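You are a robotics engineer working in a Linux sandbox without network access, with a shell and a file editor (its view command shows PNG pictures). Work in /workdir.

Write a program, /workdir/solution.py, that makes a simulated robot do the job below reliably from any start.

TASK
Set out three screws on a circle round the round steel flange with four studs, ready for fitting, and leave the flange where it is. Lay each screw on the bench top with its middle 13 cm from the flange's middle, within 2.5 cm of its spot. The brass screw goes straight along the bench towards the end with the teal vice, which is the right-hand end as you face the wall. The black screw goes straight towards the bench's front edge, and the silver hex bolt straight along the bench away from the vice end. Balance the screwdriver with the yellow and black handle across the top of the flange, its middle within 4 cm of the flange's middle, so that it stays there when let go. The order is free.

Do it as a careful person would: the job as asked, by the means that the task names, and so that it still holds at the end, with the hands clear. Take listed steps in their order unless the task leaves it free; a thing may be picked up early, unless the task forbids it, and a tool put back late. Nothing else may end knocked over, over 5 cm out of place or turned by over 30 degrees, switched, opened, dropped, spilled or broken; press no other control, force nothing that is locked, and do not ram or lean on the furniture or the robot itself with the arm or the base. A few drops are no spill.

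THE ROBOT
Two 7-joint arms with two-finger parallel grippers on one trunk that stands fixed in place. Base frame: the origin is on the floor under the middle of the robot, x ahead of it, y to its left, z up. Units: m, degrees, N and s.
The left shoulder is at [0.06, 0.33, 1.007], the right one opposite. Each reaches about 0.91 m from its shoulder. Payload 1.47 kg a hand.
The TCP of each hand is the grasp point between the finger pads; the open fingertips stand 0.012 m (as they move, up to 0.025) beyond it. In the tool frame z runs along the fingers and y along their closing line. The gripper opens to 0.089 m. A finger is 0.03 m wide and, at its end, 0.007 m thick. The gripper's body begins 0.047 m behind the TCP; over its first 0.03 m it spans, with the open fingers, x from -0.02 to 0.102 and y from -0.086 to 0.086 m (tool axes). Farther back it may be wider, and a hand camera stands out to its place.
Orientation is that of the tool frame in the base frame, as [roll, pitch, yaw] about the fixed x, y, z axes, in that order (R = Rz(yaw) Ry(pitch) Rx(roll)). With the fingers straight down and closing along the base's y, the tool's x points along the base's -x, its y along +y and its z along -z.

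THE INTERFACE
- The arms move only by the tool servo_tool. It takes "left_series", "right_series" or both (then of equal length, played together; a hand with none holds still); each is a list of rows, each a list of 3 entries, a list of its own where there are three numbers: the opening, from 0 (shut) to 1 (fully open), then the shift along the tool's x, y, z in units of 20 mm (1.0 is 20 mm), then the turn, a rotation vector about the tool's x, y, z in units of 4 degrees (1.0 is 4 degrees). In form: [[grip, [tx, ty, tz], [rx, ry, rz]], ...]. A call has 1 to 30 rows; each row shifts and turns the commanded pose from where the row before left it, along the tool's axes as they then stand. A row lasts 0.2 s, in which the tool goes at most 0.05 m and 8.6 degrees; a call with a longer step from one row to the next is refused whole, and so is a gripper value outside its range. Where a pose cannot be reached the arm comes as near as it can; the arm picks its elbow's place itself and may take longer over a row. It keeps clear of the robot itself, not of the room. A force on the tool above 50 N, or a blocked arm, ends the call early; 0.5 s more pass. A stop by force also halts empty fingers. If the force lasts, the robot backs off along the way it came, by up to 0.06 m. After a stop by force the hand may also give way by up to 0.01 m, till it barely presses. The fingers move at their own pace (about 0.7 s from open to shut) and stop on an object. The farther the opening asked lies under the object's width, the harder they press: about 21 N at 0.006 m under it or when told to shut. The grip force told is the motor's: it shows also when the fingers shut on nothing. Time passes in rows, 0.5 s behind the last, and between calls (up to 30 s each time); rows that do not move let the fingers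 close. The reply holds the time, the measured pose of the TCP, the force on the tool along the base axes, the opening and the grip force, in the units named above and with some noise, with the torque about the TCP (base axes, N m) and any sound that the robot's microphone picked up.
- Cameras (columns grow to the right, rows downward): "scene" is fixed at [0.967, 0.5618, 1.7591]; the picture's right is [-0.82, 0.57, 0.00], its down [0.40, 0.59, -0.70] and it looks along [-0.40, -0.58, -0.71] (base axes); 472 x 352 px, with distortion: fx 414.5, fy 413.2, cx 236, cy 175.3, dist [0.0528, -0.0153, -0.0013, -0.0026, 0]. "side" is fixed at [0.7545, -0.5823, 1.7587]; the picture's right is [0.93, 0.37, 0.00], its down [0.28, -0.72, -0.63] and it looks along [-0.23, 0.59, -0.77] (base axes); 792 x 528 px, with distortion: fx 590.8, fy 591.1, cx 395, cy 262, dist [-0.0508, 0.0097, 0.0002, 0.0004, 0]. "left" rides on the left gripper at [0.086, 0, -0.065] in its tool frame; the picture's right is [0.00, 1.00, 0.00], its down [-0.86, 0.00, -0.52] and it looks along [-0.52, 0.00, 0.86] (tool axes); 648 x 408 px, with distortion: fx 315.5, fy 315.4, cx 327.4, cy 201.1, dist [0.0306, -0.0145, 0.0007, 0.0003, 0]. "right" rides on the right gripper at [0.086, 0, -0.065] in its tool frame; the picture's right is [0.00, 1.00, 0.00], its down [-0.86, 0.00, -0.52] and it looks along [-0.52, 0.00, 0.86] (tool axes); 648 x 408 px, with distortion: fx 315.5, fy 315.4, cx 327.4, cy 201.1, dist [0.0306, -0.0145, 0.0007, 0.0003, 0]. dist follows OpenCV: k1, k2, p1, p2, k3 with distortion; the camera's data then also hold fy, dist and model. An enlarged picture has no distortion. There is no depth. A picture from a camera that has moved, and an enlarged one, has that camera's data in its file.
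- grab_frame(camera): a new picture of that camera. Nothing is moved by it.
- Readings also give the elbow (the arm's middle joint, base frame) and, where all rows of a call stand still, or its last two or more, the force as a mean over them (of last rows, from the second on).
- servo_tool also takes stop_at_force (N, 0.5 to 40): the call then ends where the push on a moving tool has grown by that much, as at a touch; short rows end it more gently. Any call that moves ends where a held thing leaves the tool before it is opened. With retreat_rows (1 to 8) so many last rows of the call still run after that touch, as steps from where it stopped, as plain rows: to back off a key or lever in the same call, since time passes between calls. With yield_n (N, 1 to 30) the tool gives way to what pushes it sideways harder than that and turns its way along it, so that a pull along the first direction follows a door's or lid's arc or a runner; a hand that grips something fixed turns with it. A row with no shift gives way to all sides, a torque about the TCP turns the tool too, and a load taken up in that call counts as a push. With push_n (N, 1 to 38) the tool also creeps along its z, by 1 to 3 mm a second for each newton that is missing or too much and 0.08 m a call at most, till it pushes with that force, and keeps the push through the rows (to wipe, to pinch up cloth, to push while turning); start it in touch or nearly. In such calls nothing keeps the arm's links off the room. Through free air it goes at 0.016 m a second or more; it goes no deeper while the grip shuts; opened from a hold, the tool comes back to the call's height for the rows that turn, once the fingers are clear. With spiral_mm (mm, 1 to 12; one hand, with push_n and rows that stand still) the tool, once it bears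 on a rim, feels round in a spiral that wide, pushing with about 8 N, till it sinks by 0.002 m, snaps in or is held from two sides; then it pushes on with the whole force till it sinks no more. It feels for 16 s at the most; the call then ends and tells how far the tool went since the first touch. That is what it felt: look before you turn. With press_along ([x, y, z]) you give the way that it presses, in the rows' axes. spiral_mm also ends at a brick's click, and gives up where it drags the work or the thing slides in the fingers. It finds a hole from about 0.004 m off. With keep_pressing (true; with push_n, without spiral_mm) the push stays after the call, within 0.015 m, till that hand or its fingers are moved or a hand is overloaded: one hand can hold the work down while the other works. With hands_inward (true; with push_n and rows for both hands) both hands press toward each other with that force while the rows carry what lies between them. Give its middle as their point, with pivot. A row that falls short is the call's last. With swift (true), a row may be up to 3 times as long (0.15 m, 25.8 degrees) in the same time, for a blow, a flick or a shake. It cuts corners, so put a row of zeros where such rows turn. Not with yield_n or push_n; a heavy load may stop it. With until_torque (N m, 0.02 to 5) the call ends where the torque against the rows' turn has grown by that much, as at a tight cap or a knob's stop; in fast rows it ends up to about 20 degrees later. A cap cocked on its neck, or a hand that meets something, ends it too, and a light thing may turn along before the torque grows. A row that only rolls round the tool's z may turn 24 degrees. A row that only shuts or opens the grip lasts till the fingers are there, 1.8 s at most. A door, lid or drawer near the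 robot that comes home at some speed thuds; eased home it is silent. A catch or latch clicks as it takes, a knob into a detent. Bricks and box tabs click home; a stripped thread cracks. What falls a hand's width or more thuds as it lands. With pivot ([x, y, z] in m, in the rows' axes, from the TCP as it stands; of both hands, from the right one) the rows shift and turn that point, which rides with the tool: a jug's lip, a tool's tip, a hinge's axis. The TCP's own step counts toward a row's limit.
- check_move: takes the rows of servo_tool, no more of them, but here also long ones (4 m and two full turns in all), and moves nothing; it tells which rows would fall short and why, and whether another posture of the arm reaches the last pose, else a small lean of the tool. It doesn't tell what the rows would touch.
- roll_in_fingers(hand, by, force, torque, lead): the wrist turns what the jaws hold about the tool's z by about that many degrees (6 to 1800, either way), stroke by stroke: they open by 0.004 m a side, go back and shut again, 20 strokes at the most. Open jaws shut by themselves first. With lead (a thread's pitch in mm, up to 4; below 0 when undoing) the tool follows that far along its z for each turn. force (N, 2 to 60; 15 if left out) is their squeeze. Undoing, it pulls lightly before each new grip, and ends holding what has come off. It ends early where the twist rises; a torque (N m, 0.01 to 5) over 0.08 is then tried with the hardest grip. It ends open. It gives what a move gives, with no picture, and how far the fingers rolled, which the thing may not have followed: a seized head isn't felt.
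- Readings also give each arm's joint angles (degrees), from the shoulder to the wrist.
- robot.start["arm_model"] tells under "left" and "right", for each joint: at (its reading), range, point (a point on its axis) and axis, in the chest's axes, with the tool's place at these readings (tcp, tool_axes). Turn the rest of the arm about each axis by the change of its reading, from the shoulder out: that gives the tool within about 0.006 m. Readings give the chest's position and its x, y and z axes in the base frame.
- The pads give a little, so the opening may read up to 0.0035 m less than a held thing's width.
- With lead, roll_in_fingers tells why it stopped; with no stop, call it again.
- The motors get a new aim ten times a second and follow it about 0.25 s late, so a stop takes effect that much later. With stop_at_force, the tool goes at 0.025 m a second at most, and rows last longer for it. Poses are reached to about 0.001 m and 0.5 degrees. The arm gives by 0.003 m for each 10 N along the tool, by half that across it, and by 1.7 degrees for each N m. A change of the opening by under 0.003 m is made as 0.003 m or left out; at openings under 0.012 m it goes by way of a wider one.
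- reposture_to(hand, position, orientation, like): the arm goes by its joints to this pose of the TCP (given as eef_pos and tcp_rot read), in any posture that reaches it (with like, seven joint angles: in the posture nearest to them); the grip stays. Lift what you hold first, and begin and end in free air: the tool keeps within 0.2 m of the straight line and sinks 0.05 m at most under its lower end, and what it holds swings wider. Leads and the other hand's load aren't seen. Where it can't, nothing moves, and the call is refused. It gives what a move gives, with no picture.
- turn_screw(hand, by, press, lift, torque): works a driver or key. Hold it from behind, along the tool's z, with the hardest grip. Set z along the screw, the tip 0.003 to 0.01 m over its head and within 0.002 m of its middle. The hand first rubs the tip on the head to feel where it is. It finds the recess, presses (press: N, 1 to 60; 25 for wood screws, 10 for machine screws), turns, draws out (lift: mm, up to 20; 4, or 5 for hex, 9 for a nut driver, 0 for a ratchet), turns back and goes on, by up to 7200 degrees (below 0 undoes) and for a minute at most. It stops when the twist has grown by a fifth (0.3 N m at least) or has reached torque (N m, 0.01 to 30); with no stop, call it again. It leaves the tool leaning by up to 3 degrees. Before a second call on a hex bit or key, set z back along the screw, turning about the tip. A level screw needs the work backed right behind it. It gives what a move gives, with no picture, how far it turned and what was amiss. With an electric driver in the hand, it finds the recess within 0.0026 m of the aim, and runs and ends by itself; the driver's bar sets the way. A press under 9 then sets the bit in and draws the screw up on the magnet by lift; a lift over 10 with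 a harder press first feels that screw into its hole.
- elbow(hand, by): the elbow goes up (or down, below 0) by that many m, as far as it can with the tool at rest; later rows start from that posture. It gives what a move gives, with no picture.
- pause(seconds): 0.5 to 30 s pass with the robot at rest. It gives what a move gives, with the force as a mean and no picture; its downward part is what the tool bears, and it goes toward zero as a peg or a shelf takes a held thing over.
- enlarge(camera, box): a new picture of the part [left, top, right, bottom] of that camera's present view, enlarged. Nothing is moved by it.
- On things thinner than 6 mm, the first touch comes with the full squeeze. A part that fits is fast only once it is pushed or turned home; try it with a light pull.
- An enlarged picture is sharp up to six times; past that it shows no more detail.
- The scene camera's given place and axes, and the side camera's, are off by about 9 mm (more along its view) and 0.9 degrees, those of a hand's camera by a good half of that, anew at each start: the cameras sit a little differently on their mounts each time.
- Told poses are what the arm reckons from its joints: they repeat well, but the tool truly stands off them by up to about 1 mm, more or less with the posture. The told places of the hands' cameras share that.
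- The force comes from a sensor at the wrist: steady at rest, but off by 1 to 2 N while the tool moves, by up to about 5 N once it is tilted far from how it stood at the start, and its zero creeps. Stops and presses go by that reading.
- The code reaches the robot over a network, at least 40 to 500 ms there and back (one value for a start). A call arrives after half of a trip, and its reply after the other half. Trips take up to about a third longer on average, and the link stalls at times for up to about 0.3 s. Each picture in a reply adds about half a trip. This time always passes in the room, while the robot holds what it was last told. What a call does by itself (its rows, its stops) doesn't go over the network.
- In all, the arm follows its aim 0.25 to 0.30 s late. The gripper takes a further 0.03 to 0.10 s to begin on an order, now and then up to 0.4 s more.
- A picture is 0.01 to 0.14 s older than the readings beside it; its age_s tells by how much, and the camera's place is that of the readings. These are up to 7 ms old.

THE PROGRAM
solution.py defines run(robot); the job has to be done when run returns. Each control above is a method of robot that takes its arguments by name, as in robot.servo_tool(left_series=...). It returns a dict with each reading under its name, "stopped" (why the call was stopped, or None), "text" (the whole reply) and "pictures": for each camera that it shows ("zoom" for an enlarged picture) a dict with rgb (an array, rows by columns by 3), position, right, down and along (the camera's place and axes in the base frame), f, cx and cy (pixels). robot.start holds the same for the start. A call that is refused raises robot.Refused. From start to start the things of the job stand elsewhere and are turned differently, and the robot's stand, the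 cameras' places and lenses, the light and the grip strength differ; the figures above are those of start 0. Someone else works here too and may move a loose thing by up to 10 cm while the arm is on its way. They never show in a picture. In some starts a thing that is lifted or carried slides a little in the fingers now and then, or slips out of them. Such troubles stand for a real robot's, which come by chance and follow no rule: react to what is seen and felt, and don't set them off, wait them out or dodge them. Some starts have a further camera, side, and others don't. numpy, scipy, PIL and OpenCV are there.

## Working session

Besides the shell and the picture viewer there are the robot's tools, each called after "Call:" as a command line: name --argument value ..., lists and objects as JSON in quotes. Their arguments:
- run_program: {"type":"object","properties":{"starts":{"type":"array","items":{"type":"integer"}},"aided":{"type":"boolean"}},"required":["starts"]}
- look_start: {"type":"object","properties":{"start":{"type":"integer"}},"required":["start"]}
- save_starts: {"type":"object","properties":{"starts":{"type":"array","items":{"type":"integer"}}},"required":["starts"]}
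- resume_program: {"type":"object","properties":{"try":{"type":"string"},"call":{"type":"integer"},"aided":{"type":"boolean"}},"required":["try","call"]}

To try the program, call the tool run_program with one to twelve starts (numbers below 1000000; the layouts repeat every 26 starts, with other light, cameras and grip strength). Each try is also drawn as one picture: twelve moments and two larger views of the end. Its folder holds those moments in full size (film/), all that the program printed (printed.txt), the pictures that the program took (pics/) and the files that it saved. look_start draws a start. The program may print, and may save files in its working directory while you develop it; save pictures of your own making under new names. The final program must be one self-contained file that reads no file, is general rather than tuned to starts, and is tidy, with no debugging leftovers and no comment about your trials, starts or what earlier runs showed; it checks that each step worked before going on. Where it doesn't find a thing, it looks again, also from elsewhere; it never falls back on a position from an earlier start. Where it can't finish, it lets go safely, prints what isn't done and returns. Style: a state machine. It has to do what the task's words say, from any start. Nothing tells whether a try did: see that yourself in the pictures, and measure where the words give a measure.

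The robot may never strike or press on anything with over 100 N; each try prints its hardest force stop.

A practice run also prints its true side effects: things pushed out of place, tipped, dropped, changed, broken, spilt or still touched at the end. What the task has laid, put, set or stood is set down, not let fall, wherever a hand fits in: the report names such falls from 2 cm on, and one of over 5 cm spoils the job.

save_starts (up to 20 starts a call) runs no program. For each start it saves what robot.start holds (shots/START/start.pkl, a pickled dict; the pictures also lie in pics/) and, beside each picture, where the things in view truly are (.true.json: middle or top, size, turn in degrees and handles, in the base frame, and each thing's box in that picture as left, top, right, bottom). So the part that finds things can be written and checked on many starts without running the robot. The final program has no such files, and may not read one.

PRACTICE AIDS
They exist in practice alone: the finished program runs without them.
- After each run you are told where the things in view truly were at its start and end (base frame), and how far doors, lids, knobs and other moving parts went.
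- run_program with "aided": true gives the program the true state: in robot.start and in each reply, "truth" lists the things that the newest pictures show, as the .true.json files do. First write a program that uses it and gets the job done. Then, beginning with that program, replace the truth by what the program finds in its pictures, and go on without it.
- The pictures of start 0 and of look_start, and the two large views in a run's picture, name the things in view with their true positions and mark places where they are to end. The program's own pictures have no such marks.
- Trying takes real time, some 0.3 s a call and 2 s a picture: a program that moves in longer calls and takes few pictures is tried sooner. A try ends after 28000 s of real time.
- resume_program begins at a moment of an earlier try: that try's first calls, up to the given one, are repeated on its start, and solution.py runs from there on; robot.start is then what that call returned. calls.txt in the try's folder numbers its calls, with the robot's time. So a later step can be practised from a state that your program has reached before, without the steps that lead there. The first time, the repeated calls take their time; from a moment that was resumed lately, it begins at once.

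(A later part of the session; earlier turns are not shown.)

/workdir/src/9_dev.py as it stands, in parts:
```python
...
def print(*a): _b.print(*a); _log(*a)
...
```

```bash
cd /workdir/src; cat 1_head.py 2_view.py 2b_bench.py 2d_world.py
```

```text
"""Sets out three screws round the flange and balances the screwdriver on top of it.

The hand cameras find the bench, the flange and the loose things. Each thing is then gripped from
above, carried low and set down by touch, and the result is looked at and put right if need be.

Lengths are in metres and angles in degrees, in the robot's base frame. A hand's pose is its TCP,
its heading (the way its camera side faces), its tilt (how far the fingers lean that way) and its
roll (how far they lean to the left of it).
"""
from collections import Counter
from dataclasses import dataclass, replace

import cv2
import numpy as np
from scipy.spatial.transform import Rotation

FLANGE, DRIVER, BRASS, BLACK, BOLT = "flange", "screwdriver", "brass screw", "black screw", "hex bolt"

# The job. Each screw's spot is given as a turn from the direction that faces the wall.
CIRCLE = 0.13
SPOT_TURN = {BRASS: -90.0, BLACK: 180.0, BOLT: 90.0}
SPOT_TOLERANCE, DRIVER_TOLERANCE = 0.025, 0.04
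DRIVER_LEAD = 0.014  # its middle is laid this far past the flange's, to bring the heavy handle inboard

# The flange, and the strip of the bench within which the arms work.
FLANGE_RADIUS, FLANGE_THICK = 0.0745, 0.016
STUD_CIRCLE, STUD_RADIUS, STUD_TOP = 0.058, 0.006, 0.030
WORK_DEPTH, WORK_SPAN, OVERHANG = 0.56, 0.8, 0.06

# The gripper and the arm.
FULL_OPENING, RELEASE = 0.089, 0.010
FINGER_HALF_WIDTH, FINGER_THICK = 0.016, 0.008
WRIST_BACK, WRIST_SIDE, ARM_SPAN, TRUNK_RADIUS = 0.247, 0.076, 0.634, 0.3
CAMERA_AT, CAMERA_LEAN = np.array([0.086, 0.0, -0.065]), 31.0
TILTS, ROLLS = np.arange(0.0, 55.0, 5.0), np.array([0.0, 10.0, -10.0, 20.0, -20.0, 30.0, -30.0])

# Heights of the hand over a thing or the bench, and the camera's distance for an overview.
CLEAR, HOVER, TRAVEL, OVERVIEW = 0.04, 0.075, 0.14, 0.31


@dataclass(frozen=True)
class Hold:
    """A way to grip a thing. Places on a thing are measured along its axis from its middle."""
    at: float
    height: float     # of the axis over what the thing lies on
    width: float
    reads: tuple      # the range of openings that read when it is gripped
    openings: tuple   # for coming down over it, roomiest first
    tip_gap: float    # left under the fingertips when they are shut
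    easy_roll: float  # a hand that rolls further cannot get its fingers well round it
    lift: float       # for carrying it over the bare bench


@dataclass(frozen=True)
class Kind:
    """The shape of a thing and its holds. Any hold after the first is only for drawing it nearer."""
    height: float   # of its middle over what it lies on
    top: float
    outline: tuple  # (from, to, radius) of each part
    holds: tuple


SCREW = Kind(0.005, 0.014, ((-0.036, 0.036, 0.007),),
             (Hold(0.0, 0.007, 0.008, (0.003, 0.017), (0.036, 0.028, 0.021, 0.016), 0.0008, 10.0, 0.016),))
KINDS = {
    BRASS: SCREW,
    BLACK: SCREW,
    BOLT: Kind(0.007, 0.016, ((-0.023, 0.023, 0.008),),
               (Hold(0.0, 0.008, 0.010, (0.005, 0.020), (0.040, 0.030, 0.024, 0.020), 0.0008, 10.0, 0.016),)),
    DRIVER: Kind(0.0155, 0.032, ((-0.092, -0.012, 0.017), (0.0, 0.104, 0.004)),
                 (Hold(-0.045, 0.0155, 0.033, (0.022, 0.039), (0.060, 0.050, 0.043), 0.002, 14.0, 0.016),
                  Hold(0.028, 0.0155, 0.006, (0.002, 0.011), (0.030, 0.022), 0.002, 45.0, 0.003))),
}


@dataclass
class Place:
    """Where a thing lies: its middle and the direction of its axis (a screwdriver's to the tip)."""
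    xy: np.ndarray
    angle: float
    score: float = 0.0

    def at(self, along):
        return self.xy + np.multiply.outer(along, unit(self.angle))

    def is_near(self, other, distance, angle):
        return length(self.xy - other.xy) < distance and abs(wrap(self.angle - other.angle)) < angle


def wrap(angle, period=360.0):
    return (angle + period / 2) % period - period / 2


def unit(angle):
    angle = np.radians(angle)
    return np.stack([np.cos(angle), np.sin(angle)], -1)


def bearing(vector):
    return np.degrees(np.arctan2(vector[..., 1], vector[..., 0]))


def length(vector):
    return np.linalg.norm(vector, axis=-1)


def lifted(xy, z):
    z = np.broadcast_to(z, np.shape(xy)[:-1])
    return np.concatenate([xy, z[..., None]], -1)


def finger_direction(heading, tilt, roll=0.0):
    tilt, roll = np.radians(tilt), np.radians(roll)
    level = unit(heading) * np.sin(tilt)[..., None] + unit(heading + 90.0) * (np.cos(tilt) * np.sin(roll))[..., None]
    return lifted(level, -np.cos(tilt) * np.cos(roll))


def tool_axes(heading, tilt, roll=0.0):
    x, z = finger_direction(heading, tilt + 90.0, roll), finger_direction(heading, tilt, roll)
    return np.column_stack([x, np.cross(z, x), z])


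def tip_length(opening):
    """How far the fingertips stand beyond the TCP; they swing forward as they shut."""
    return np.interp(opening, [0.013, 0.027, 0.044, 0.067, 0.089], [0.0245, 0.0243, 0.0229, 0.0187, 0.0115])


def tip_depth(opening, tilt, roll):
    """How far the lowest corner of a finger lies below the TCP."""
    tilt, roll = np.radians(tilt), np.radians(np.abs(roll))
    upright = tip_length(opening) * np.cos(tilt) + FINGER_HALF_WIDTH * np.sin(tilt)
    return upright * np.cos(roll) + (opening / 2 + FINGER_THICK) * np.sin(roll)


def pinch_lead(hold, tilt):
    """How far ahead of the TCP the tilted pads cross the axis of a thing that lies on the bench."""
    tilt = np.radians(np.maximum(tilt, 0.1))
    rise = hold.height - hold.tip_gap
    corner = tip_length(hold.width) * np.sin(tilt) - FINGER_HALF_WIDTH * np.cos(tilt)
    ahead = np.minimum(rise / np.tan(tilt), 2 * FINGER_HALF_WIDTH * np.cos(tilt))
    return corner + (ahead - rise * np.tan(tilt)) / 2


def holding_tcp(hold, place, support, heading, tilt, roll):
    """Where the TCP is when the hand holds a thing that lies at a place."""
    height = hold.tip_gap + tip_depth(hold.width, tilt, roll)
    aside = (height - hold.height) * np.tan(np.radians(roll))
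    xy = place.at(hold.at) - pinch_lead(hold, tilt)[..., None] * unit(heading) - aside[..., None] * unit(heading + 90.0)
    return lifted(xy, support + height)


def on_flange(name, place, flange):
    """Whether a thing's weight rests on the flange."""
    return flange is not None and length(place.at(KINDS[name].holds[0].at) - flange.xy) < FLANGE_RADIUS


def discs(name, place):
    """A thing's footprint as rows of x, y and radius."""
    return np.concatenate([lifted(place.at(np.linspace(a, b, 9)), radius) for a, b, radius in KINDS[name].outline])


def finger_discs(hold, place, opening):
    """The footprint of the two fingers where they straddle a thing."""
    line = place.at(hold.at + np.linspace(-0.02, 0.02, 7))
    side = (opening + FINGER_THICK) / 2 * unit(place.angle + 90.0)
    return lifted(np.concatenate([line - side, line + side]), FINGER_THICK / 2)


def gaps(own, others):
    """The gap from each of some discs to the nearest of one's own."""
    between = length(own[:, None, :2] - others[None, :, :2]) - own[:, None, 2] - others[None, :, 2]
    return between.min(0, initial=np.inf)


# ---------------------------------------------------------------- Seeing

LEAST_MATCH, LEAST_FLANGE_MATCH, LEAST_FLANGE_HINT = 0.62, 0.48, 0.28
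LEAST_FINGER_MATCH, LEAST_AGREEMENT, LEAST_EDGE = 0.45, 0.15, 0.4

# The edges of a fully open finger that show against the bench, and a hull of all of it (tool axes).
FINGER_OUTLINE = np.array([[0.016, 0.0515, -0.004], [0.016, 0.0515, 0.0115], [0.016, 0.0445, 0.0115],
                           [-0.016, 0.0445, 0.0115], [-0.016, 0.0445, -0.012]])
FINGER_HULL = np.array([[x, y, z] for x in (-0.018, 0.018) for y, z in
                        ((0.042, 0.014), (0.054, 0.014), (0.042, -0.05), (0.059, -0.012), (0.07, -0.05))])


def grid(centre, half_size, step):
    """Points over a level square; columns run along x and rows along y."""
    ticks = np.arange(-round(half_size / step), round(half_size / step) + 1) * step
    return centre + np.stack(np.meshgrid(ticks, ticks), -1)


def smooth(image, sigma):
    return cv2.GaussianBlur(image, (0, 0), sigma)


def slopes(image):
    return np.stack([cv2.Sobel(image, cv2.CV_32F, *order) / 8 for order in ((1, 0), (0, 1))], -1)


def shrunk(mask, pixels):
    return cv2.erode(mask.astype(np.uint8), np.ones((2 * pixels + 1,) * 2, np.uint8)) > 0


def pick(image, pixels):
    return cv2.remap(image, pixels.astype(np.float32), None, cv2.INTER_LINEAR)


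class View:
    """A hand camera's picture. The camera's told place is corrected by an offset in its own axes."""

    def __init__(self, picture, offset=(0.0, 0.0, 0.0)):
        self.rgb = picture["rgb"].astype(np.float32)
        self.axes = np.array([picture["right"], picture["down"], picture["along"]])
        self.told_position = np.array(picture["position"])
        self.position = self.told_position + np.dot(offset, self.axes)
        self.focal = np.array([picture["f"], picture.get("fy", picture["f"])])
        self.centre = np.array([picture["cx"], picture["cy"]])
        self.distortion = picture.get("dist", np.zeros(5))
        self.clear = np.full(self.rgb.shape[:2], 255, np.uint8)
        for side in (1, -1):
            corners = self.project(self.from_tool(FINGER_HULL * [1, side, 1]))
            cv2.fillConvexPoly(self.clear, cv2.convexHull(corners.astype(np.int32)), 0)

    def from_tool(self, points):
        lean = np.radians(CAMERA_LEAN)
        mount = np.array([[0.0, 1.0, 0.0], [-np.cos(lean), 0.0, -np.sin(lean)], [-np.sin(lean), 0.0, np.cos(lean)]])
        return self.told_position + (points - CAMERA_AT) @ mount.T @ self.axes

    def project(self, points):
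        rays = (points - self.position) @ self.axes.T
        x, y = (np.clip(rays[..., i] / np.maximum(rays[..., 2], 1e-3), -1.3, 1.3) for i in (0, 1))
        k1, k2, p1, p2, k3 = self.distortion
        r2 = x * x + y * y
        radial = 1 + r2 * (k1 + r2 * (k2 + r2 * k3))
        across = x * radial + 2 * p1 * x * y + p2 * (r2 + 2 * x * x)
        down = y * radial + p1 * (r2 + 2 * y * y) + 2 * p2 * x * y
        return np.stack([across, down], -1) * self.focal + self.centre

    def along_ray(self, xy, z, other_z):
        """Where the line of sight through a point crosses another height."""
        return self.position[:2] + (xy - self.position[:2]) * (self.position[2] - other_z) / (self.position[2] - z)

    def footprint(self, z):
        """The middle and half size of a square that holds what the picture shows well of a level plane."""
        height = self.position[2] - z
        return self.position[:2] - height * self.axes[2, :2] / self.axes[2, 2], min(0.45, 1.3 * height)

    def shows(self, points):
        """Which points of a grid lie in the picture and clear of the fingers."""
        return pick(self.clear, self.project(points)) > 250

    def sample(self, points, step):
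        """The log colours at a grid of points so far apart, and which of them the picture shows."""
        pixels = self.project(points)
        blur = 0.5 * step * self.focal[0] / (self.position[2] - points[0, 0, 2])
        image = smooth(self.rgb, min(blur, 3.0)) if blur > 0.5 else self.rgb
        colours = cv2.remap(image, pixels.astype(np.float32), None, cv2.INTER_LINEAR, borderMode=cv2.BORDER_REPLICATE)
        return np.log(colours + 10.0), pick(self.clear, pixels) > 250


def camera_offset(picture):
    """How far a hand camera sits off its told place, from where its own open fingers show, and how clearly."""
    view = View(picture)
    grey = np.log(view.rgb.mean(-1) + 10.0)
    parts = np.linspace(0.15, 0.85, 8)[:, None, None]
    rim = (FINGER_OUTLINE[:-1] + parts * np.diff(FINGER_OUTLINE, axis=0)).reshape(-1, 3)
    points = view.from_tool(np.concatenate([rim, rim * [1, -1, 1]]))
    ways = np.diff(view.project(view.from_tool(FINGER_OUTLINE)), axis=0)
    outward = np.tile(ways[:, ::-1] * [-1, 1] / length(ways)[:, None], (len(parts), 1))
    outward = np.concatenate([outward, outward * [-1, 1]])
    best = np.zeros(3)
    for span, sigma in ((0.014, 4.0), (0.003, 1.5), (0.0008, 1.5)):
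        offsets = best + np.stack(np.meshgrid(*[np.linspace(-span, span, 15)] * 3), -1).reshape(-1, 3)
        rise = pick(slopes(smooth(grey, sigma)), view.project(points - (offsets @ view.axes)[:, None]))
        scores = np.tanh(np.sum(rise * outward, -1) * sigma / 0.3).mean(-1)
        best = offsets[np.argmax(scores)]
    return best, scores.max()


class Camera:
    """A hand's camera, with the clearest measure so far of how it sits on its mount."""

    def __init__(self, robot, name):
        self.robot, self.name = robot, name
        self.offset, self.match = np.zeros(3), LEAST_FINGER_MATCH

    def take(self):
        picture = self.robot.grab_frame(camera=self.name)["pictures"][self.name]
        offset, match = camera_offset(picture)
        if match > self.match:
            self.offset, self.match = offset, match
        return picture

    def view(self, picture):
        return View(picture, self.offset)


@dataclass
class Bench:
    """The bench top: its height, the direction that faces the wall and its front edge's distance."""
    z: float
    angle: float
    edge: float

    def depth(self, xy):
        return xy @ unit(self.angle) - self.edge

    def along(self, xy):
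        return xy @ unit(self.angle + 90.0)

    def point(self, along, depth):
        return Place(np.multiply.outer(along, unit(self.angle + 90.0)), self.angle).at(depth + self.edge)


def bench_height(views):
    """The height of the level plane on which pictures from above agree best, and how well."""
    step = 0.005
    points = grid(np.mean([view.position[:2] for view in views], 0), 0.7, step)
    lowest = min(view.position[2] for view in views)

    def agreement(z):
        total, squares, count = 0.0, 0.0, 0
        for view in views:
            colours, seen = view.sample(lifted(points, z), step)
            grey, seen = colours.mean(-1), shrunk(seen, 3) & (length(points) > TRUNK_RADIUS)
            detail = np.tanh((smooth(grey, 0.7) - smooth(grey, 2.5)) / 0.015) * seen
            total, squares, count = total + detail, squares + detail ** 2, count + seen
        return np.sum(total ** 2 - squares) / (np.sum(squares * (count - 1)) + 200.0)

    heights = np.arange(lowest - 0.6, lowest - 0.2, 0.012)
    heights = heights[np.argmax([agreement(z) for z in heights])] + np.arange(-0.01, 0.011, 0.002)
    scores = [agreement(z) for z in heights]
    return heights[np.argmax(scores)], max(scores)


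def front_edge(views, z):
    """The bench behind the longest straight step from dark to light on its plane, and that step's length."""
    step, reach = 0.004, 1.1
    points = grid(np.zeros(2), reach, step)
    places, rises = [], []
    for view in views:
        colours, seen = view.sample(lifted(points, z), step)
        rise = slopes(smooth(colours.mean(-1), 1.2))
        strong = shrunk(seen, 4) & (length(rise) > 0.012)
        places.append(points[strong])
        rises.append(rise[strong] / (length(rise[strong])[:, None] + 0.04))
    places, rises = np.concatenate(places), np.concatenate(rises)
    best = (0.0, None)
    for angle in np.arange(-100.0, 100.0, 0.5):
        across, distance = rises @ unit(angle), places @ unit(angle)
        votes = np.where((np.abs(across) > 4 * np.abs(rises @ unit(angle + 90.0))) & (distance > 0.15), across, 0.0)
        profile = np.bincount((np.clip(distance, 0.0, 0.85) / step + 0.5).astype(int), votes, 256)[:int(0.8 / step)]
        profile = np.convolve(profile, [0.1, 0.25, 0.3, 0.25, 0.1], "same") * step
        if profile.max() > best[0]:
            best = (profile.max(), Bench(z, angle, np.argmax(profile) * step))
    return best[1], best[0]


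# ---------------------------------------------------------------- Knowing

CELL, FAINT, ROUGH = 0.015, 0.28, 0.42
LOOK_DEPTH, LOOK_SPAN, MOST_LOOKS = 0.44, 0.6, 30


class World:
    """What the pictures have shown of the bench and the things on it."""

    def __init__(self, bench):
        self.bench = bench
        self.flange = None
        self.things = {}
        self.cells = bench.point(*np.meshgrid(np.arange(-WORK_SPAN, WORK_SPAN, CELL), np.arange(0.0, WORK_DEPTH, CELL)))
        # How rough each cell looked where nothing known lay: the least in any picture, and in the latest.
        self.roughness, self.latest_roughness = np.full((2, *self.cells.shape[:2]), np.inf)

    def take_in(self, view, flange_wanted):
        """Learns from a picture; returns the names of what was found in it."""
        bench = self.bench
        centre, reach = view.footprint(bench.z)
        low, high = Sheet(view, bench, centre, reach, 0.006, 0.002), Sheet(view, bench, centre, reach, 0.02, 0.003)
        flange, sure = find_flange(high, bench)
        if sure or flange.score > (self.flange.score if self.flange else LEAST_FLANGE_HINT):
            # A chance sighting is less exact than a look at the flange, so it counts only if it shows a move.
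            if flange_wanted or length(flange.xy - self.flange.xy) > 0.025:
                self.flange = flange
        placed = {name: place for name, place in self.things.items() if self.slack(name) > 0.0}
        found = find_things(low, high, bench, self.flange, placed)
        shown = {name for name, place in self.things.items() if shows_whole(view, name, place, bench, self.flange)}
        found = {name: place for name, place in found.items() if self.is_credible(name, place, shown, found)}
        for name in shown - set(found):
            self.things[name].score = 0.0
        for name, place in found.items():
            if name != DRIVER and name in self.things:
                place.angle = self.things[name].angle + wrap(place.angle - self.things[name].angle, 180.0)
            self.things[name] = place
        self.note_roughness(low)
        return {*found, FLANGE} if sure else {*found}

    def is_credible(self, name, place, shown, found):
        """Whether a match outdoes any earlier sighting that speaks against it: that of the same thing
        outside the picture, or that of another thing at the same place."""
        middle = lifted(place.xy[None], 0.015)
        there = {other for other, known in self.things.items() if gaps(discs(other, known), middle)[0] < 0.0}
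        against = (there - set(found)) | ({name} & set(self.things) - shown)
        return name in there or all(place.score > self.things[other].score for other in against)

    def note_roughness(self, sheet):
        roughness = sheet.roughness(self.cells)
        known = self.obstacles(*(name for name, place in self.things.items() if not place.score))
        covered = gaps(known, lifted(self.cells.reshape(-1, 2), 0.025)) < 0.0
        roughness[covered.reshape(roughness.shape)] = 0.0
        self.roughness = np.minimum(self.roughness, roughness)
        self.latest_roughness = np.where(np.isfinite(roughness), roughness, self.latest_roughness)

    def spot(self, name):
        return self.flange.xy + CIRCLE * unit(self.bench.angle + SPOT_TURN[name])

    def support(self, name, place):
        """The height of what a thing lies on."""
        return self.bench.z + FLANGE_THICK * on_flange(name, place, self.flange)

    def slack(self, name):
        """How much farther from its goal a thing could lie and still be right."""
        if name not in self.things or self.flange is None:
            return -np.inf
        place = self.things[name]
        if name != DRIVER:
            return SPOT_TOLERANCE - length(place.xy - self.spot(name))
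        middle, handle = (length(place.at(along) - self.flange.xy) for along in (0.0, KINDS[name].holds[0].at))
        return min(DRIVER_TOLERANCE - middle, FLANGE_RADIUS - handle)

    def obstacles(self, *but):
        """Discs for the flange and all things but some, with their heights in a fourth column."""
        parts = [[[*self.flange.xy, FLANGE_RADIUS, STUD_TOP]] if self.flange else np.zeros((0, 4))]
        for other, place in self.things.items():
            if other not in but:
                parts.append(lifted(discs(other, place), self.support(other, place) - self.bench.z + KINDS[other].top))
        return np.concatenate(parts)

    def open_space(self, own, unseen_is_open):
        """The least gap from some discs to anything on the bench that is no part of the job."""
        bare = (self.roughness < ROUGH) | (np.isinf(self.roughness) & unseen_is_open)
        space = np.minimum(cv2.distanceTransform(bare.astype(np.uint8), cv2.DIST_L2, 3) * CELL, 1.0)
        cells = np.stack([self.bench.along(own[:, :2]) + WORK_SPAN, self.bench.depth(own[:, :2])], -1) / CELL
        cells = np.clip(cells, 0.0, np.array(space.shape[::-1]) - 1.0)
        return np.min(pick(space, cells[None])[0] - own[:, 2])

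    def lookouts(self, name):
        """Yields points to look at for a thing, with distances: round where it was last, and then
        wherever the most is unexplained or unseen."""
        bench, last = self.bench, self.flange if name == FLANGE else self.things.get(name)
        if last:
            middle = last.xy if name == FLANGE else last.at(KINDS[name].holds[0].at)
            for deeper, scale in ((0.0, 1.0), (0.08, 1.1), (-0.08, 1.0), (0.0, 0.75)):
                depth = np.clip(bench.depth(middle) + deeper, 0.0, LOOK_DEPTH)
                yield bench.point(bench.along(middle), depth), scale * OVERVIEW
        within = (np.abs(bench.along(self.cells)) < LOOK_SPAN) & (bench.depth(self.cells) < LOOK_DEPTH)
        visits = np.zeros(within.shape)
        for _ in range(MOST_LOOKS):
            unexplained = np.interp(self.latest_roughness, [FAINT, ROUGH], [0.1, 20.0])
            unknown = np.where(np.isinf(self.latest_roughness), 1.0, unexplained)
            worth = within * smooth(within * unknown * 0.2 ** visits, 0.04 / CELL)
            best = np.unravel_index(np.argmax(worth), worth.shape)
            # A place that is visited again is seen from nearer, then from farther off.
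            yield self.cells[best], OVERVIEW * (1.0, 0.7, 1.25)[int(visits[best]) % 3]
            visits += length(self.cells - self.cells[best]) < 0.12
```

```bash
cd /workdir/src; cat 3_arm.py 4_plan.py
```

```text
# ---------------------------------------------------------------- Moving

TOUCH, FIRM_TOUCH = 3.0, 8.0  # N


@dataclass
class Pose:
    tcp: np.ndarray
    heading: float
    tilt: float
    roll: float = 0.0

    @property
    def angles(self):
        return np.array([self.heading, self.tilt, self.roll])

    def raised(self, by):
        """Higher by so much, with a thing below still midway between the fingers."""
        down = finger_direction(self.heading, 0.0, self.roll)
        return Pose(self.tcp + by * down / down[2], *self.angles)

    def backed_up_to(self, z):
        """Drawn back along the fingers till the TCP is at least that high."""
        fingers = finger_direction(*self.angles)
        return Pose(self.tcp + max(0.0, z - self.tcp[2]) * fingers / fingers[2], *self.angles)


class Arm:
    """One arm, moved through poses by the servo's relative rows."""

    def __init__(self, robot, name):
        self.robot, self.name = robot, name
        model = robot.start["arm_model"][name]
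        self.shoulder = np.add(robot.start["chest position"], model["point"][0])
        self.side = np.sign(self.shoulder[1])
        self.twist_sign = np.sign(model["axis"][6][2])
        self.camera = Camera(robot, name)
        self.grip = FULL_OPENING
        self.read(robot.start)

    def read(self, reply):
        tcp = np.array(reply[self.name + "_eef_pos"])
        self.axes = Rotation.from_euler("xyz", reply[self.name + "_tcp_rot"], degrees=True).as_matrix()
        self.opening = reply[self.name + "_opening"]
        # The last joint cannot wrap round, so its reading tells which way the hand has been wound.
        wound = self.outward(tcp) + self.twist_sign * reply[self.name + "_joint angles"][6]
        heading = wound + wrap(bearing(self.axes[:, 1]) + 90.0 - wound)
        tilt = np.degrees(np.arctan2(self.axes[2, 0], -self.axes[2, 2]))
        self.pose = Pose(tcp, heading, tilt, -np.degrees(np.arcsin(self.axes[2, 1])))

    def outward(self, tcp):
        return bearing(tcp - self.shoulder)

    def winding(self, pose):
        """A pose's heading, counted so that the hand is wound less than half a turn from facing outward."""
        return self.outward(pose.tcp) + wrap(pose.heading - self.outward(pose.tcp))

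    def strain(self, tcp, heading, tilt, roll=0.0):
        """How awkward poses are for this arm: near zero when easy, infinite when out of reach."""
        fingers = finger_direction(heading, tilt, roll)
        wrist = tcp - WRIST_BACK * fingers - self.shoulder
        axial = np.sum(wrist * fingers, -1)
        span = np.hypot(axial, length(wrist - axial[..., None] * fingers) - WRIST_SIDE)
        room = np.minimum(length(wrist[..., :2]), length((tcp - self.shoulder)[..., :2]))
        twist = np.abs(wrap(heading - self.outward(tcp)))
        across = np.maximum(0.0, -self.side * tcp[..., 1])
        cost = (np.maximum(0.0, span - 0.58) / 0.03) ** 2 + (np.maximum(0.0, 0.24 - room) / 0.05) ** 2 \
            + (twist / 90.0) ** 2 + (across / 0.2) ** 2
        return np.where((span > ARM_SPAN) | (room < 0.14) | (twist > 145.0) | (across > 0.3), np.inf, cost)

    def rows(self, poses, step, turn):
        """Rows along straight lines through the poses, bowed outward where a line nears the shoulder."""
        rows, start, tcp, axes = [], self.pose, self.pose.tcp, self.axes
        for end in poses:
            end = replace(end, heading=self.winding(end))
            keep_off = min(0.3, *(length((p.tcp - self.shoulder)[:2]) for p in (start, end)))
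            swing = length(end.angles - start.angles)
            count = max(1, int(np.ceil(max(length(end.tcp - start.tcp) / step, swing / turn))))
            for part in np.arange(1, count + 1) / count:
                point = start.tcp + part * (end.tcp - start.tcp)
                radial = (point - self.shoulder)[:2]
                point[:2] += radial * max(0.0, keep_off / length(radial) - 1.0)
                turned = tool_axes(*(start.angles + part * (end.angles - start.angles)))
                spin = Rotation.from_matrix(axes.T @ turned).as_rotvec()
                pieces = int(max(length(point - tcp) / step, np.degrees(length(spin)) / turn) / 1.2) + 1
                for _ in range(pieces):
                    shift = axes.T @ (point - tcp) / pieces
                    rows.append([min(1.0, self.grip / FULL_OPENING), (shift / 0.02).tolist(),
                                 (np.degrees(spin) / pieces / 4.0).tolist()])
                    axes = axes @ Rotation.from_rotvec(spin / pieces).as_matrix()
                tcp = point
            start = end
        return rows

    def play(self, rows, **options):
        """Plays rows; returns why they were stopped, or None."""
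        for first in range(0, len(rows), 30):
            try:
                reply = self.robot.servo_tool(**{self.name + "_series": rows[first:first + 30]}, **options)
            except self.robot.Refused:
                return "refused"
            self.read(reply)
            if reply["stopped"]:
                return reply["stopped"]
        return None

    def move(self, *poses, step=0.04, turn=7.0):
        """Moves through the poses; tells whether the hand got to the last one."""
        stopped = self.play(self.rows(poses, step, turn))
        return not stopped and self.is_at(poses[-1])

    def is_at(self, pose):
        turned = Rotation.from_matrix(self.axes.T @ tool_axes(*pose.angles)).magnitude()
        return length(self.pose.tcp - pose.tcp) < 0.006 and np.degrees(turned) < 3.0

    def feel_down(self, pose, force=TOUCH):
        """Creeps down to the pose; tells whether the hand met something on the way."""
        return self.play(self.rows([pose], 0.002, 2.0), stop_at_force=force) is not None

        self.grip = opening
        self.play([[min(1.0, opening / FULL_OPENING), [0, 0, 0], [0, 0, 0]]] * 2)

    def can_follow(self, *poses):
        rows = self.rows(poses, 0.3, 45.0)
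        try:
            return "fall short" not in self.robot.check_move(**{self.name + "_series": rows})["text"]
        except self.robot.Refused:
            return False

    def route(self, pose, safe):
        """The poses that lead to a pose without passing lower than the safe height."""
        if length(pose.tcp - self.pose.tcp) < 0.05 and abs(wrap(pose.heading - self.pose.heading)) < 30.0:
            return [pose]
        via = [self.pose.backed_up_to(safe)] if self.pose.tcp[2] < safe else []
        return via + ([pose.backed_up_to(safe)] if pose.tcp[2] < safe else []) + [pose]

    def post(self, ahead, outward):
        """A high pose in front of the shoulder, with the camera looking straight down."""
        return Pose(self.shoulder + [ahead, self.side * outward, 0.21], 0.0, CAMERA_LEAN)

    def viewpoint(self, point, distance):
        """The cost and pose of the easiest view of a point, which then shows just clear of the fingers."""
        views = []
        for tilt in np.arange(1.0, 70.0, 5.0):
            heading = self.outward(point)
            sight = finger_direction(heading, tilt - CAMERA_LEAN + 9.0)
            tcp = point - distance * sight - tool_axes(heading, tilt) @ CAMERA_AT
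            cost = self.strain(tcp, heading, tilt) + ((tilt - 22.0) / 15.0) ** 2
            views.append((float(cost), Pose(tcp, heading, tilt)))
        return min(views, key=lambda view: view[0])


# ---------------------------------------------------------------- Planning

@dataclass
class Transfer:
    """One pick and one set-down. The hand faces along the thing's axis (0) or against it (180)."""
    name: str
    hold: Hold
    arm: Arm
    facing: float
    tilt: float
    roll: float
    target: Place
    final: bool

    def pose(self, place, support):
        """The pose of the hand that holds the thing as it lies at a place."""
        angles = place.angle + self.facing, self.tilt, self.roll
        return Pose(holding_tcp(self.hold, place, support, *angles), *angles)

    def held_place(self):
        """The place over which the hand has the thing now."""
        angle = self.arm.pose.heading - self.facing
        return Place((self.arm.pose.tcp - self.pose(Place(np.zeros(2), angle), 0.0).tcp)[:2], angle)


def footprint(name, hold, place):
    """Discs for a thing and the fingers that let go of it."""
    return np.concatenate([discs(name, place), finger_discs(hold, place, hold.width + RELEASE)])


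def crowding(gap, wanted):
    """The cost of a gap that is less than wanted."""
    return 4.0 * (max(0.0, wanted - gap) / wanted) ** 2


class Planner:
    """Chooses the hand, its tilt and, where no single hold serves both ends, a stop on the bench."""

    def __init__(self, arms, world):
        self.arms, self.world = arms, world

    def hold_costs(self, hold, place):
        """The cost of taking a hold on a thing at a place, indexed by hand, facing, tilt and roll."""
        heading, tilt, roll = np.meshgrid([place.angle, place.angle + 180.0], TILTS, ROLLS, indexing="ij")
        tcp = holding_tcp(hold, place, self.world.bench.z + CLEAR, heading, tilt, roll)
        lean = ((tilt - 15.0) / 30.0) ** 2 + 3.0 * (roll / hold.easy_roll) ** 2 + (roll != 0.0)
        return np.array([arm.strain(tcp, heading, tilt, roll) + lean for arm in self.arms])

    def goals(self, name):
        """The ways in which a thing may finally lie, each with a cost."""
        world = self.world
        if name == DRIVER:
            # It has to pass between the studs.
            turns = [(world.flange.angle + quarter + skew, (skew / 4.0) ** 2)
                     for quarter in (0.0, 90.0, 180.0, 270.0) for skew in (-4.0, 0.0, 4.0)]
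            return [(Place(world.flange.xy + DRIVER_LEAD * unit(angle), angle), cost) for angle, cost in turns]
        goals, obstacles = [], world.obstacles(name)
        for turn in range(0, 360, 10):
            place = Place(world.spot(name), world.bench.angle + turn)
            own = footprint(name, KINDS[name].holds[0], place)
            gap = gaps(own, obstacles).min()
            if gap > 0.004:
                goals.append((place, crowding(gap, 0.03) + crowding(world.open_space(own, True), 0.05)))
        return goals

    def stops(self, name):
        """Free places on the bench where a thing can be put down to be taken afresh, each with a cost."""
        world, bench = self.world, self.world.bench
        spots = [[*world.spot(other), 0.03, 0.0] for other in SPOT_TURN if other != name]
        obstacles, stops = np.concatenate([world.obstacles(name), spots]), []
        here, there = bench.along(world.things[name].xy), bench.along(world.flange.xy)
        for along in np.arange(min(here, there) - 0.25, max(here, there) + 0.25, 0.05):
            for depth in (0.10, 0.14, 0.18, 0.23, 0.28, 0.34):
                for turn in range(0, 360, 30):
                    place = Place(bench.point(along, depth), bench.angle + turn)
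                    own = footprint(name, KINDS[name].holds[0], place)
                    gap, edge = gaps(own, obstacles).min(), bench.depth(own[:, :2]).min()
                    if gap > 0.012 and edge > 0.03 and (space := world.open_space(own, False)) > 0.005:
                        stops.append((place, crowding(min(gap, space), 0.05) + crowding(edge, 0.09)))
        return stops

    def options(self, name, hold, targets, final):
        """Transfers from where a thing lies to the targets, each with its cost."""
        picks = self.hold_costs(hold, self.world.things[name])
        options = []
        for place, extra in targets:
            costs = picks + self.hold_costs(hold, place) + extra
            for hand, facing in np.ndindex(costs.shape[:2]):
                tilt, roll = np.unravel_index(np.argmin(costs[hand, facing]), costs.shape[2:])
                if np.isfinite(costs[hand, facing, tilt, roll]):
                    angles = 180.0 * facing, TILTS[tilt], ROLLS[roll]
                    transfer = Transfer(name, hold, self.arms[hand], *angles, place, final)
                    options.append((costs[hand, facing, tilt, roll], transfer))
        return options

    def ranked(self, options):
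        """The best few transfers, with those that pass close to clutter put back."""
        best = sorted(options, key=lambda option: option[0])[:40]
        best.sort(key=lambda option: option[0] + crowding(self.world.open_space(self.sweep(option[1]), True), 0.02))
        return [transfer for _, transfer in best]

    def transfers(self, name, stop_cost):
        """The transfers that bring a thing to its goal or a step nearer, best first."""
        goals, (hold, *spares) = self.goals(name), KINDS[name].holds
        options = self.options(name, hold, goals, True)
        if goals and min((cost for cost, _ in options), default=np.inf) > stop_cost:
            ending = np.min([self.hold_costs(hold, place) + cost for place, cost in goals], axis=0)
            stops = [(place, cost + stop_cost + np.min(self.hold_costs(hold, place) + ending))
                     for place, cost in self.stops(name)]
            options += self.options(name, hold, stops, False)
            for spare in spares:
                options += [(cost + 4.0, transfer) for cost, transfer in self.options(name, spare, stops, False)]
        return self.ranked(options)

    def asides(self, name):
        """Transfers that only move a thing out of the way, best first."""
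        return self.ranked(self.options(name, KINDS[name].holds[0], self.stops(name), False))

    def blocker(self, name):
        """The thing, if any, that leaves no room to take a thing or to lay it at its goal."""
        world, hold = self.world, KINDS[name].holds[0]
        others = {other: discs(other, place) for other, place in world.things.items() if other != name}
        if not self.goals(name):
            return min(others, key=lambda other: length(others[other][:, :2] - world.spot(name)).min(), default=None)
        fingers = finger_discs(hold, world.things[name], hold.openings[-1])
        return next((other for other in others if gaps(fingers, others[other]).min() < -0.002), None)

    def sweep(self, transfer):
        """Discs for all that a carried thing and the fingers pass over."""
        start, end, hold = self.world.things[transfer.name], transfer.target, transfer.hold
        turn = np.diff([transfer.arm.winding(transfer.pose(place, 0.0)) for place in (start, end)])[0]
        parts = []
        for part in np.linspace(0.0, 1.0, 25):
            angle, grip = start.angle + part * turn, (1.0 - part) * start.at(hold.at) + part * end.at(hold.at)
            parts.append(footprint(transfer.name, hold, Place(grip - hold.at * unit(angle), angle)))
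        return np.concatenate(parts)

    def carry_height(self, transfer):
        """How high over the bench a thing is carried: just clear of what lies on its way."""
        obstacles = self.world.obstacles(transfer.name)
        tops = obstacles[gaps(self.sweep(transfer), obstacles) < 0.015, 3]
        return np.max(tops + 0.012, initial=transfer.hold.lift)
```

```bash
cd /workdir/src; cat 5_job.py 9_dev.py
```

```text
# ---------------------------------------------------------------- The job

# Posts, as distances ahead of a shoulder and outward from it: those for each look at the bench, and
# the one where an idle hand waits.
PARK = (0.32, 0.16)
SURVEYS = (((0.5, -0.08), PARK), ((0.5, 0.15), (0.38, -0.15), PARK))
MOST_TRIES = 12


class Job:
    """The state machine: each state is a method that returns the next one."""

    def __init__(self, robot):
        self.arms = [Arm(robot, "left"), Arm(robot, "right")]
        self.world = self.planner = self.transfer = None
        self.surveys, self.pictures = list(SURVEYS), []
        self.doubted, self.sought, self.lookouts = {FLANGE, *KINDS}, None, None
        self.tries, self.stops = Counter(), Counter()
        self.accepted, self.given_up, self.missed = set(), set(), {}
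        self.planned_from = self.carry_height = None
        self.bench_felt = self.returning = self.reviewed = False

    def run(self):
        state = self.survey
        while state:
            state = state()

    # Steps that the states share.

    def park(self, arm):
        post = arm.post(*PARK)
        if not arm.is_at(post):
            arm.grip = FULL_OPENING
            arm.move(*arm.route(post, self.world.bench.z + TRAVEL))

    def make_way_for(self, arm):
        for other in self.arms:
            if other is not arm:
                self.park(other)

    def travel(self, arm, pose):
        self.make_way_for(arm)
        arm.grip = FULL_OPENING
        return arm.move(*arm.route(pose, self.world.bench.z + TRAVEL))

    def look(self, arm):
        """Learns from a new picture; returns the names of what was found in it."""
        if arm.opening < FULL_OPENING - 0.001:
            arm.set_grip(FULL_OPENING)
        return self.world.take_in(arm.camera.view(arm.camera.take()), FLANGE in self.doubted)

    def hover(self, transfer):
        """The pose just over a thing from which the hand's camera sees it whole."""
        name, place = transfer.name, self.world.things[transfer.name]
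        grip = replace(transfer, hold=KINDS[name].holds[0]).pose(place, self.world.support(name, place))
        return grip.raised(CLEAR).backed_up_to(grip.tcp[2] + HOVER)

    def reachable(self, transfer):
        world, arm = self.world, transfer.arm
        self.make_way_for(arm)
        start, end = (transfer.pose(place, world.bench.z) for place in (world.things[transfer.name], transfer.target))
        there = arm.route(self.hover(transfer), world.bench.z + TRAVEL)
        return arm.can_follow(*there, start, start.raised(CLEAR), end.raised(CLEAR), end)

    def holding(self):
        least, most = self.transfer.hold.reads
        return least < self.transfer.arm.opening < most

    def is_done(self, name):
        """Whether a thing lies well within its tolerance; once accepted it is allowed a little more."""
        if self.world.slack(name) > (0.006 if name in self.accepted else 0.012):
            self.accepted.add(name)
            return True
        self.accepted.discard(name)
        return False

    # The states that find things.

    def survey(self):
        """Takes pictures straight down from high posts, before anything is known of the bench."""
        posts = self.surveys.pop(0)
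        for arm in self.arms:
            for post in posts:
                arm.move(arm.post(*post))
                self.pictures.append((arm.camera, arm.camera.take()))
        return self.find_bench

    def find_bench(self):
        views = [camera.view(picture) for camera, picture in self.pictures]
        z, agreement = bench_height(views)
        bench, edge = front_edge(views, z)
        if agreement < LEAST_AGREEMENT or edge < LEAST_EDGE:
            return self.survey if self.surveys else self.finish
        self.world = World(bench)
        self.planner = Planner(self.arms, self.world)
        for view in views:
            self.doubted -= self.world.take_in(view, True) - {FLANGE}
        return self.inspect

    def inspect(self):
        """Starts a look for the next thing whose place is in doubt."""
        self.sought = next((name for name in (FLANGE, *KINDS) if name in self.doubted), None)
        if self.sought is None:
            return self.choose
        self.lookouts = self.world.lookouts(self.sought)
        return self.search

    def search(self):
        """Looks from one place after another until the sought thing shows."""
        world = self.world
        xy, distance = next(self.lookouts, (None, None))
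        if xy is None:
            self.doubted.remove(self.sought)
            world.things.pop(self.sought, None)
            if self.sought == FLANGE:
                world.flange = None
            return self.inspect if world.flange else self.finish
        views = [(*arm.viewpoint(lifted(xy, world.bench.z), distance), arm) for arm in self.arms]
        cost, pose, arm = min(views, key=lambda view: view[0] + view[2].is_at(view[2].post(*PARK)))
        if np.isfinite(cost):
            self.travel(arm, pose)
            self.doubted -= self.look(arm)
        return self.search if self.sought in self.doubted else self.inspect

    # The states that move things.

    def choose(self):
        """Plans the next transfer: the screws first, so that the screwdriver is not in their way."""
        for name in KINDS:
            if name not in self.world.things or name in self.given_up or self.is_done(name):
                continue
            blocker = self.planner.blocker(name)
            options = self.planner.asides(blocker) if blocker else []
            options += self.planner.transfers(name, 4.0 * (1 + self.stops[name]))
            self.transfer = next(filter(self.reachable, options), None) if self.tries[name] < MOST_TRIES else None
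            if self.transfer:
                self.tries[name] += 1
                return self.approach
            self.given_up.add(name)
        return self.finish if self.reviewed else self.review

    def approach(self):
        transfer = self.transfer
        self.planned_from = self.world.things[transfer.name]
        return self.aim if self.travel(transfer.arm, self.hover(transfer)) else self.choose

    def aim(self):
        """Looks from just above the thing, and goes on once two sightings in a row agree."""
        world, name = self.world, self.transfer.name
        for _ in range(4):
            before = world.things[name]
            if name not in self.look(self.transfer.arm):
                # If a look from elsewhere has just shown it here again, it is only hard to see from so near.
                if name in self.missed and before.is_near(self.missed.pop(name), 0.008, 10.0):
                    return self.grasp
                self.missed[name] = before
                self.doubted.add(name)
                return self.inspect
            if not world.things[name].is_near(self.planned_from, 0.02, 15.0):
                return self.choose
            if world.things[name].is_near(before, 0.004, 5.0):
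                return self.grasp
        return self.choose

    def grasp(self):
        """Straddles the thing, feels for what it lies on and shuts the fingers just above that."""
        transfer, world = self.transfer, self.world
        arm, hold, place = transfer.arm, transfer.hold, world.things[transfer.name]
        obstacles, support = world.obstacles(transfer.name), world.support(transfer.name, place)
        roomy = (width for width in hold.openings if gaps(finger_discs(hold, place, width), obstacles).min() > 0.004)
        # A rolled hand's lower finger touches early, so it goes down in two stages, the second narrower.
        stages = [next(roomy, hold.openings[-1])] + ([hold.width + 0.005] if transfer.roll else [])
        grip = transfer.pose(place, support)
        self.reviewed = self.returning = False
        arm.grip = stages[0]
        if not arm.move(grip.raised(CLEAR)):
            return self.withdraw
        for opening in stages:
            arm.set_grip(opening)
            touched = arm.feel_down(grip.raised(-0.02))
            felt = arm.pose.tcp[2] - tip_depth(opening, transfer.tilt, transfer.roll)
            if self.bench_felt:
                # At the bench's edge a finger sinks lower before it touches, or misses altogether.
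                felt = max(felt, support - 0.002)
            if felt - support > (0.005 if self.bench_felt else 0.014) or not (touched or self.bench_felt):
                return self.withdraw
        arm.move(arm.pose.raised(max(hold.tip_gap, transfer.pose(place, felt).tcp[2] - arm.pose.tcp[2])))
        arm.set_grip(0.0)
        if not self.holding():
            return self.let_go
        world.bench.z, self.bench_felt = world.bench.z + felt - support, True
        self.carry_height = self.planner.carry_height(transfer)
        return self.carry

    def carry(self):
        arm = self.transfer.arm
        over = self.transfer.pose(self.transfer.target, self.world.bench.z + self.carry_height)
        lift = arm.pose.raised(over.tcp[2] - arm.pose.tcp[2])
        arrived = arm.move(lift, step=0.012) and arm.move(over, step=0.025, turn=5.0)
        if not self.holding():
            return self.withdraw
        return self.set_down if arrived or self.returning else self.turn_back

    def set_down(self):
        """Lowers the thing until it rests. One that touches early may have slid down in the fingers, or
        met something; it is eased down more firmly, and the next look tells how it lies."""
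        transfer = self.transfer
        place = transfer.held_place()
        rest = transfer.pose(place, self.world.support(transfer.name, place))
        for force in (TOUCH, FIRM_TOUCH):
            transfer.arm.feel_down(rest.raised(-0.022), force)
            if not self.holding():
                return self.withdraw
            if transfer.arm.pose.tcp[2] < rest.tcp[2] + 0.005:
                break
        self.stops[transfer.name] += not transfer.final
        return self.let_go

    def turn_back(self):
        """Takes the thing back to where it lay."""
        self.transfer = replace(self.transfer, target=self.world.things[self.transfer.name], final=False)
        self.returning = True
        return self.carry

    def let_go(self):
        arm = self.transfer.arm
        arm.set_grip(max(arm.opening, self.transfer.hold.width / 2) + RELEASE)
        return self.withdraw

    def withdraw(self):
        """Lifts the empty hand. The thing should lie under it, but only a look will tell."""
        transfer = self.transfer
        self.world.things[transfer.name] = transfer.held_place()
        self.doubted |= {FLANGE, transfer.name}
        transfer.arm.move(transfer.arm.pose.raised(CLEAR), step=0.015)
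        return self.inspect

    # The states that end the job.

    def review(self):
        """Has everything looked at once more, since any of it may have been disturbed."""
        self.doubted, self.reviewed = {FLANGE, *KINDS}, True
        return self.inspect

    def finish(self):
        if self.world is None:
            print("Not done: the bench was not found.")
            return None
        for arm in self.arms:
            self.park(arm)
        if self.world.flange is None:
            print("Not done: the flange was not found.")
            return None
        for name in KINDS:
            if name not in self.world.things:
                print(f"Not done: the {name} was not found.")
            elif self.world.slack(name) < 0.0:
                print(f"Not done: the {name} is not in its place.")
        return None


def run(robot):
    Job(robot).run()

# ---- development only
import pickle as _pk, builtins as _b, time as _time
_F=open('log.txt','w')
def _log(*a): _b.print(*a,file=_F,flush=True)
def print(*a): _b.print(*a); _log(*a)
class _Spy:
    def __init__(s,r): s._r=r; s.start=r.start; s.Refused=r.Refused; s.log=[]; s.truth={}; s.last=r.start; s.low=9; s.n=0; s.note(r.start,'start')
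    def note(s,r,what):
        for t in r.get('truth',[]):
            if 'centre' not in t: continue
            o=s.truth.get(t['name'])
            if o and (np.linalg.norm(np.subtract(o['centre'],t['centre']))>0.004 or abs(wrap(o.get('yaw',0)-t.get('yaw',0)))>4):
                _log('      truth',r.get('t',''),what[:5],t['name'][-11:],o['centre'],'->',t['centre'],t.get('yaw'),t.get('tilt'))
            s.truth[t['name']]=t
    def __getattr__(s,k):
        f=getattr(s._r,k)
        def g(**a):
            try: r=f(**a)
            except s.Refused as x: _log('      REFUSED',k,x); raise
            s.n+=1
            if 't' in r:
                s.last=r; s.low=min(s.low,r['left_elbow'][2],r['right_elbow'][2])
            if r.get('stopped') and 'as much as was asked' not in r['stopped']: _log('      STOPPED',r['stopped'])
            if k=='check_move' and 'short' in r['text']: _log('      check:',r['text'][:200])
            if k=='servo_tool':
                extra=[l for l in r['text'].split('\n') if not l.startswith(('t:','left_','right_','chest','left joints','right joints','stopped in'))]
                if extra: _log('      text:',extra)
            s.note(r,k)
            if r.get('pictures'):
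                c=list(r['pictures'])[0]; p=dict(r['pictures'][c]); p['rgb']=cv2.imencode('.png',p['rgb'])[1]
                s.log.append(dict(n=s.n,cam=c,pic=p,truth=r.get('truth'),known=dict(s.truth),state=_STATE[0],
                    read={k:v for k,v in s.last.items() if k.startswith(('left_','right_'))}))
            return r
        return g
_STATE=['']; _WB=[0]
def _trace(name):
    f=getattr(Job,name)
    def g(self):
        _STATE[0]=name; t=self.transfer; extra=''
        if name=='approach': extra=f"{t.name} {t.arm.name} at {t.hold.at} facing {t.facing} tilt {t.tilt} roll {t.roll} -> {t.target.xy.round(3)} {t.target.angle:.0f} final {t.final}"
        if name in ('set_down','carry'): extra=f"open {t.arm.opening} h {self.carry_height:.3f} z {self.world.bench.z:.4f}"
        if name in ('let_go','withdraw','turn_back'):
            p=t.held_place(); extra=f"open {t.arm.opening} dz {t.arm.pose.tcp[2]-t.pose(p,self.world.support(t.name,p)).tcp[2]:.4f} at {p.xy.round(3)}"
        if name=='search': extra=f"{self.sought}"
        if name=='finish' and self.world: extra=str({n:round(float(self.world.slack(n)),4) for n in KINDS})+f" tries {dict(self.tries)}"
        if name not in('inspect','choose'): _log(f"[{_SPY[0].last['t']:.0f}s #{_SPY[0].n}] {name} {extra}")
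        r=f(self)
        if self.world: _WB[0]=self.world.bench.angle
        if name=='find_bench': _log('   ',self.world and self.world.bench,[(a.camera.offset.round(4),round(a.camera.match,2)) for a in self.arms])
        return r
    setattr(Job,name,g)
for _n in ('survey','find_bench','search','inspect','choose','approach','aim','grasp','carry','set_down','turn_back','let_go','withdraw','review','finish'): _trace(_n)
_take=World.take_in
def _take_in(self,view,w=True):
    t0=_time.process_time(); f=_take(self,view,w)
    T={n:t for k,t in _SPY[0].truth.items() for n in (FLANGE,*KINDS) if n in k}
    for n in f:
        p=self.flange if n==FLANGE else self.things[n]
        if n in T and (length(p.xy-T[n]['centre'][:2])>0.012 or abs(wrap(p.angle-T[n]['yaw'],{FLANGE:90,DRIVER:360}.get(n,180)))>10): _log('      WRONG',_STATE[0],n,p.xy.round(3),round(wrap(p.angle)),round(p.score,2),T[n]['centre'],T[n]['yaw'])
    _log(f'    saw #{_SPY[0].n} from {view.position.round(2)} {_time.process_time()-t0:.1f}s',' | '.join(f"{n[:3]} {p.xy[0]:.3f} {p.xy[1]:.3f} {wrap(p.angle):.0f} ({p.score:.2f})" for n in (FLANGE,*KINDS) if n in f for p in [self.flange if n==FLANGE else self.things[n]]))
    return f
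World.take_in=_take_in
_SPY=[None]; _run=run
def run(robot):
    _SPY[0]=_Spy(robot)
    try: _run(_SPY[0])
    finally:
        _log('lowest elbow',_SPY[0].low)
        T={n:t for k,t in _SPY[0].truth.items() for n in (FLANGE,*KINDS) if n in k}
        if len(T)==5:
            f=np.array(T[FLANGE]['centre'][:2]); a=round((_WB[0] or 0)/45)*45
            _log('RESULT',' '.join(f"{n[:3]} {1000*length(T[n]['centre'][:2]-f-(CIRCLE*unit(a+SPOT_TURN[n]) if n in SPOT_TURN else 0)):.0f}" for n in KINDS),'z',T[DRIVER]['centre'][2])
        _pk.dump(_SPY[0].log,open('log.pkl','wb'))
```

```bash
cd /workdir; grep -a -n "WRONG\|saw #4\|saw #2\|saw #6\|saw #8" runs/011_start105/log.txt | head; python - <<'E'
print([ (s,s%26) for s in (249,275,301,255,281,258,259,252,267,248+26,327,262)])
E
```

```text
3:      WRONG find_bench hex bolt [0.574 0.231] 176 0.81 [0.583, 0.24, 0.948] 180.0
4:    saw #8 from [0.6  0.25 1.32] 0.7s hex 0.574 0.231 176 (0.81)
5:      WRONG find_bench screwdriver [0.519 0.451] -166 0.98 [0.634, 0.479, 0.955] 14.0
6:    saw #8 from [0.42 0.49 1.32] 0.5s hex 0.575 0.242 179 (1.09) | scr 0.519 0.451 -166 (0.98)
7:    saw #8 from [ 0.6  -0.25  1.31] 1.1s bra 0.582 -0.320 179 (1.06) | bla 0.611 -0.216 -180 (1.35)
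8:    saw #8 from [ 0.42 -0.49  1.31] 0.5s bra 0.584 -0.321 -179 (1.21)
24:    saw #26 from [ 0.75 -0.04  1.23] 1.1s fla 0.814 -0.015 0 (0.85) | bra 0.817 -0.144 -170 (1.25)
27:    saw #29 from [ 0.66 -0.21  1.13] 0.4s bla 0.610 -0.214 -180 (1.32)
37:    saw #41 from [ 0.75 -0.04  1.23] 0.9s fla 0.814 -0.014 0 (0.83) | bra 0.817 -0.144 -170 (1.26) | bla 0.686 -0.016 -130 (1.20)
40:    saw #45 from [0.59 0.25 1.15] 0.7s hex 0.584 0.235 -180 (1.00)
[(249, 15), (275, 15), (301, 15), (255, 21), (281, 21), (258, 24), (259, 25), (252, 18), (267, 7), (274, 14), (327, 15), (262, 2)]
```

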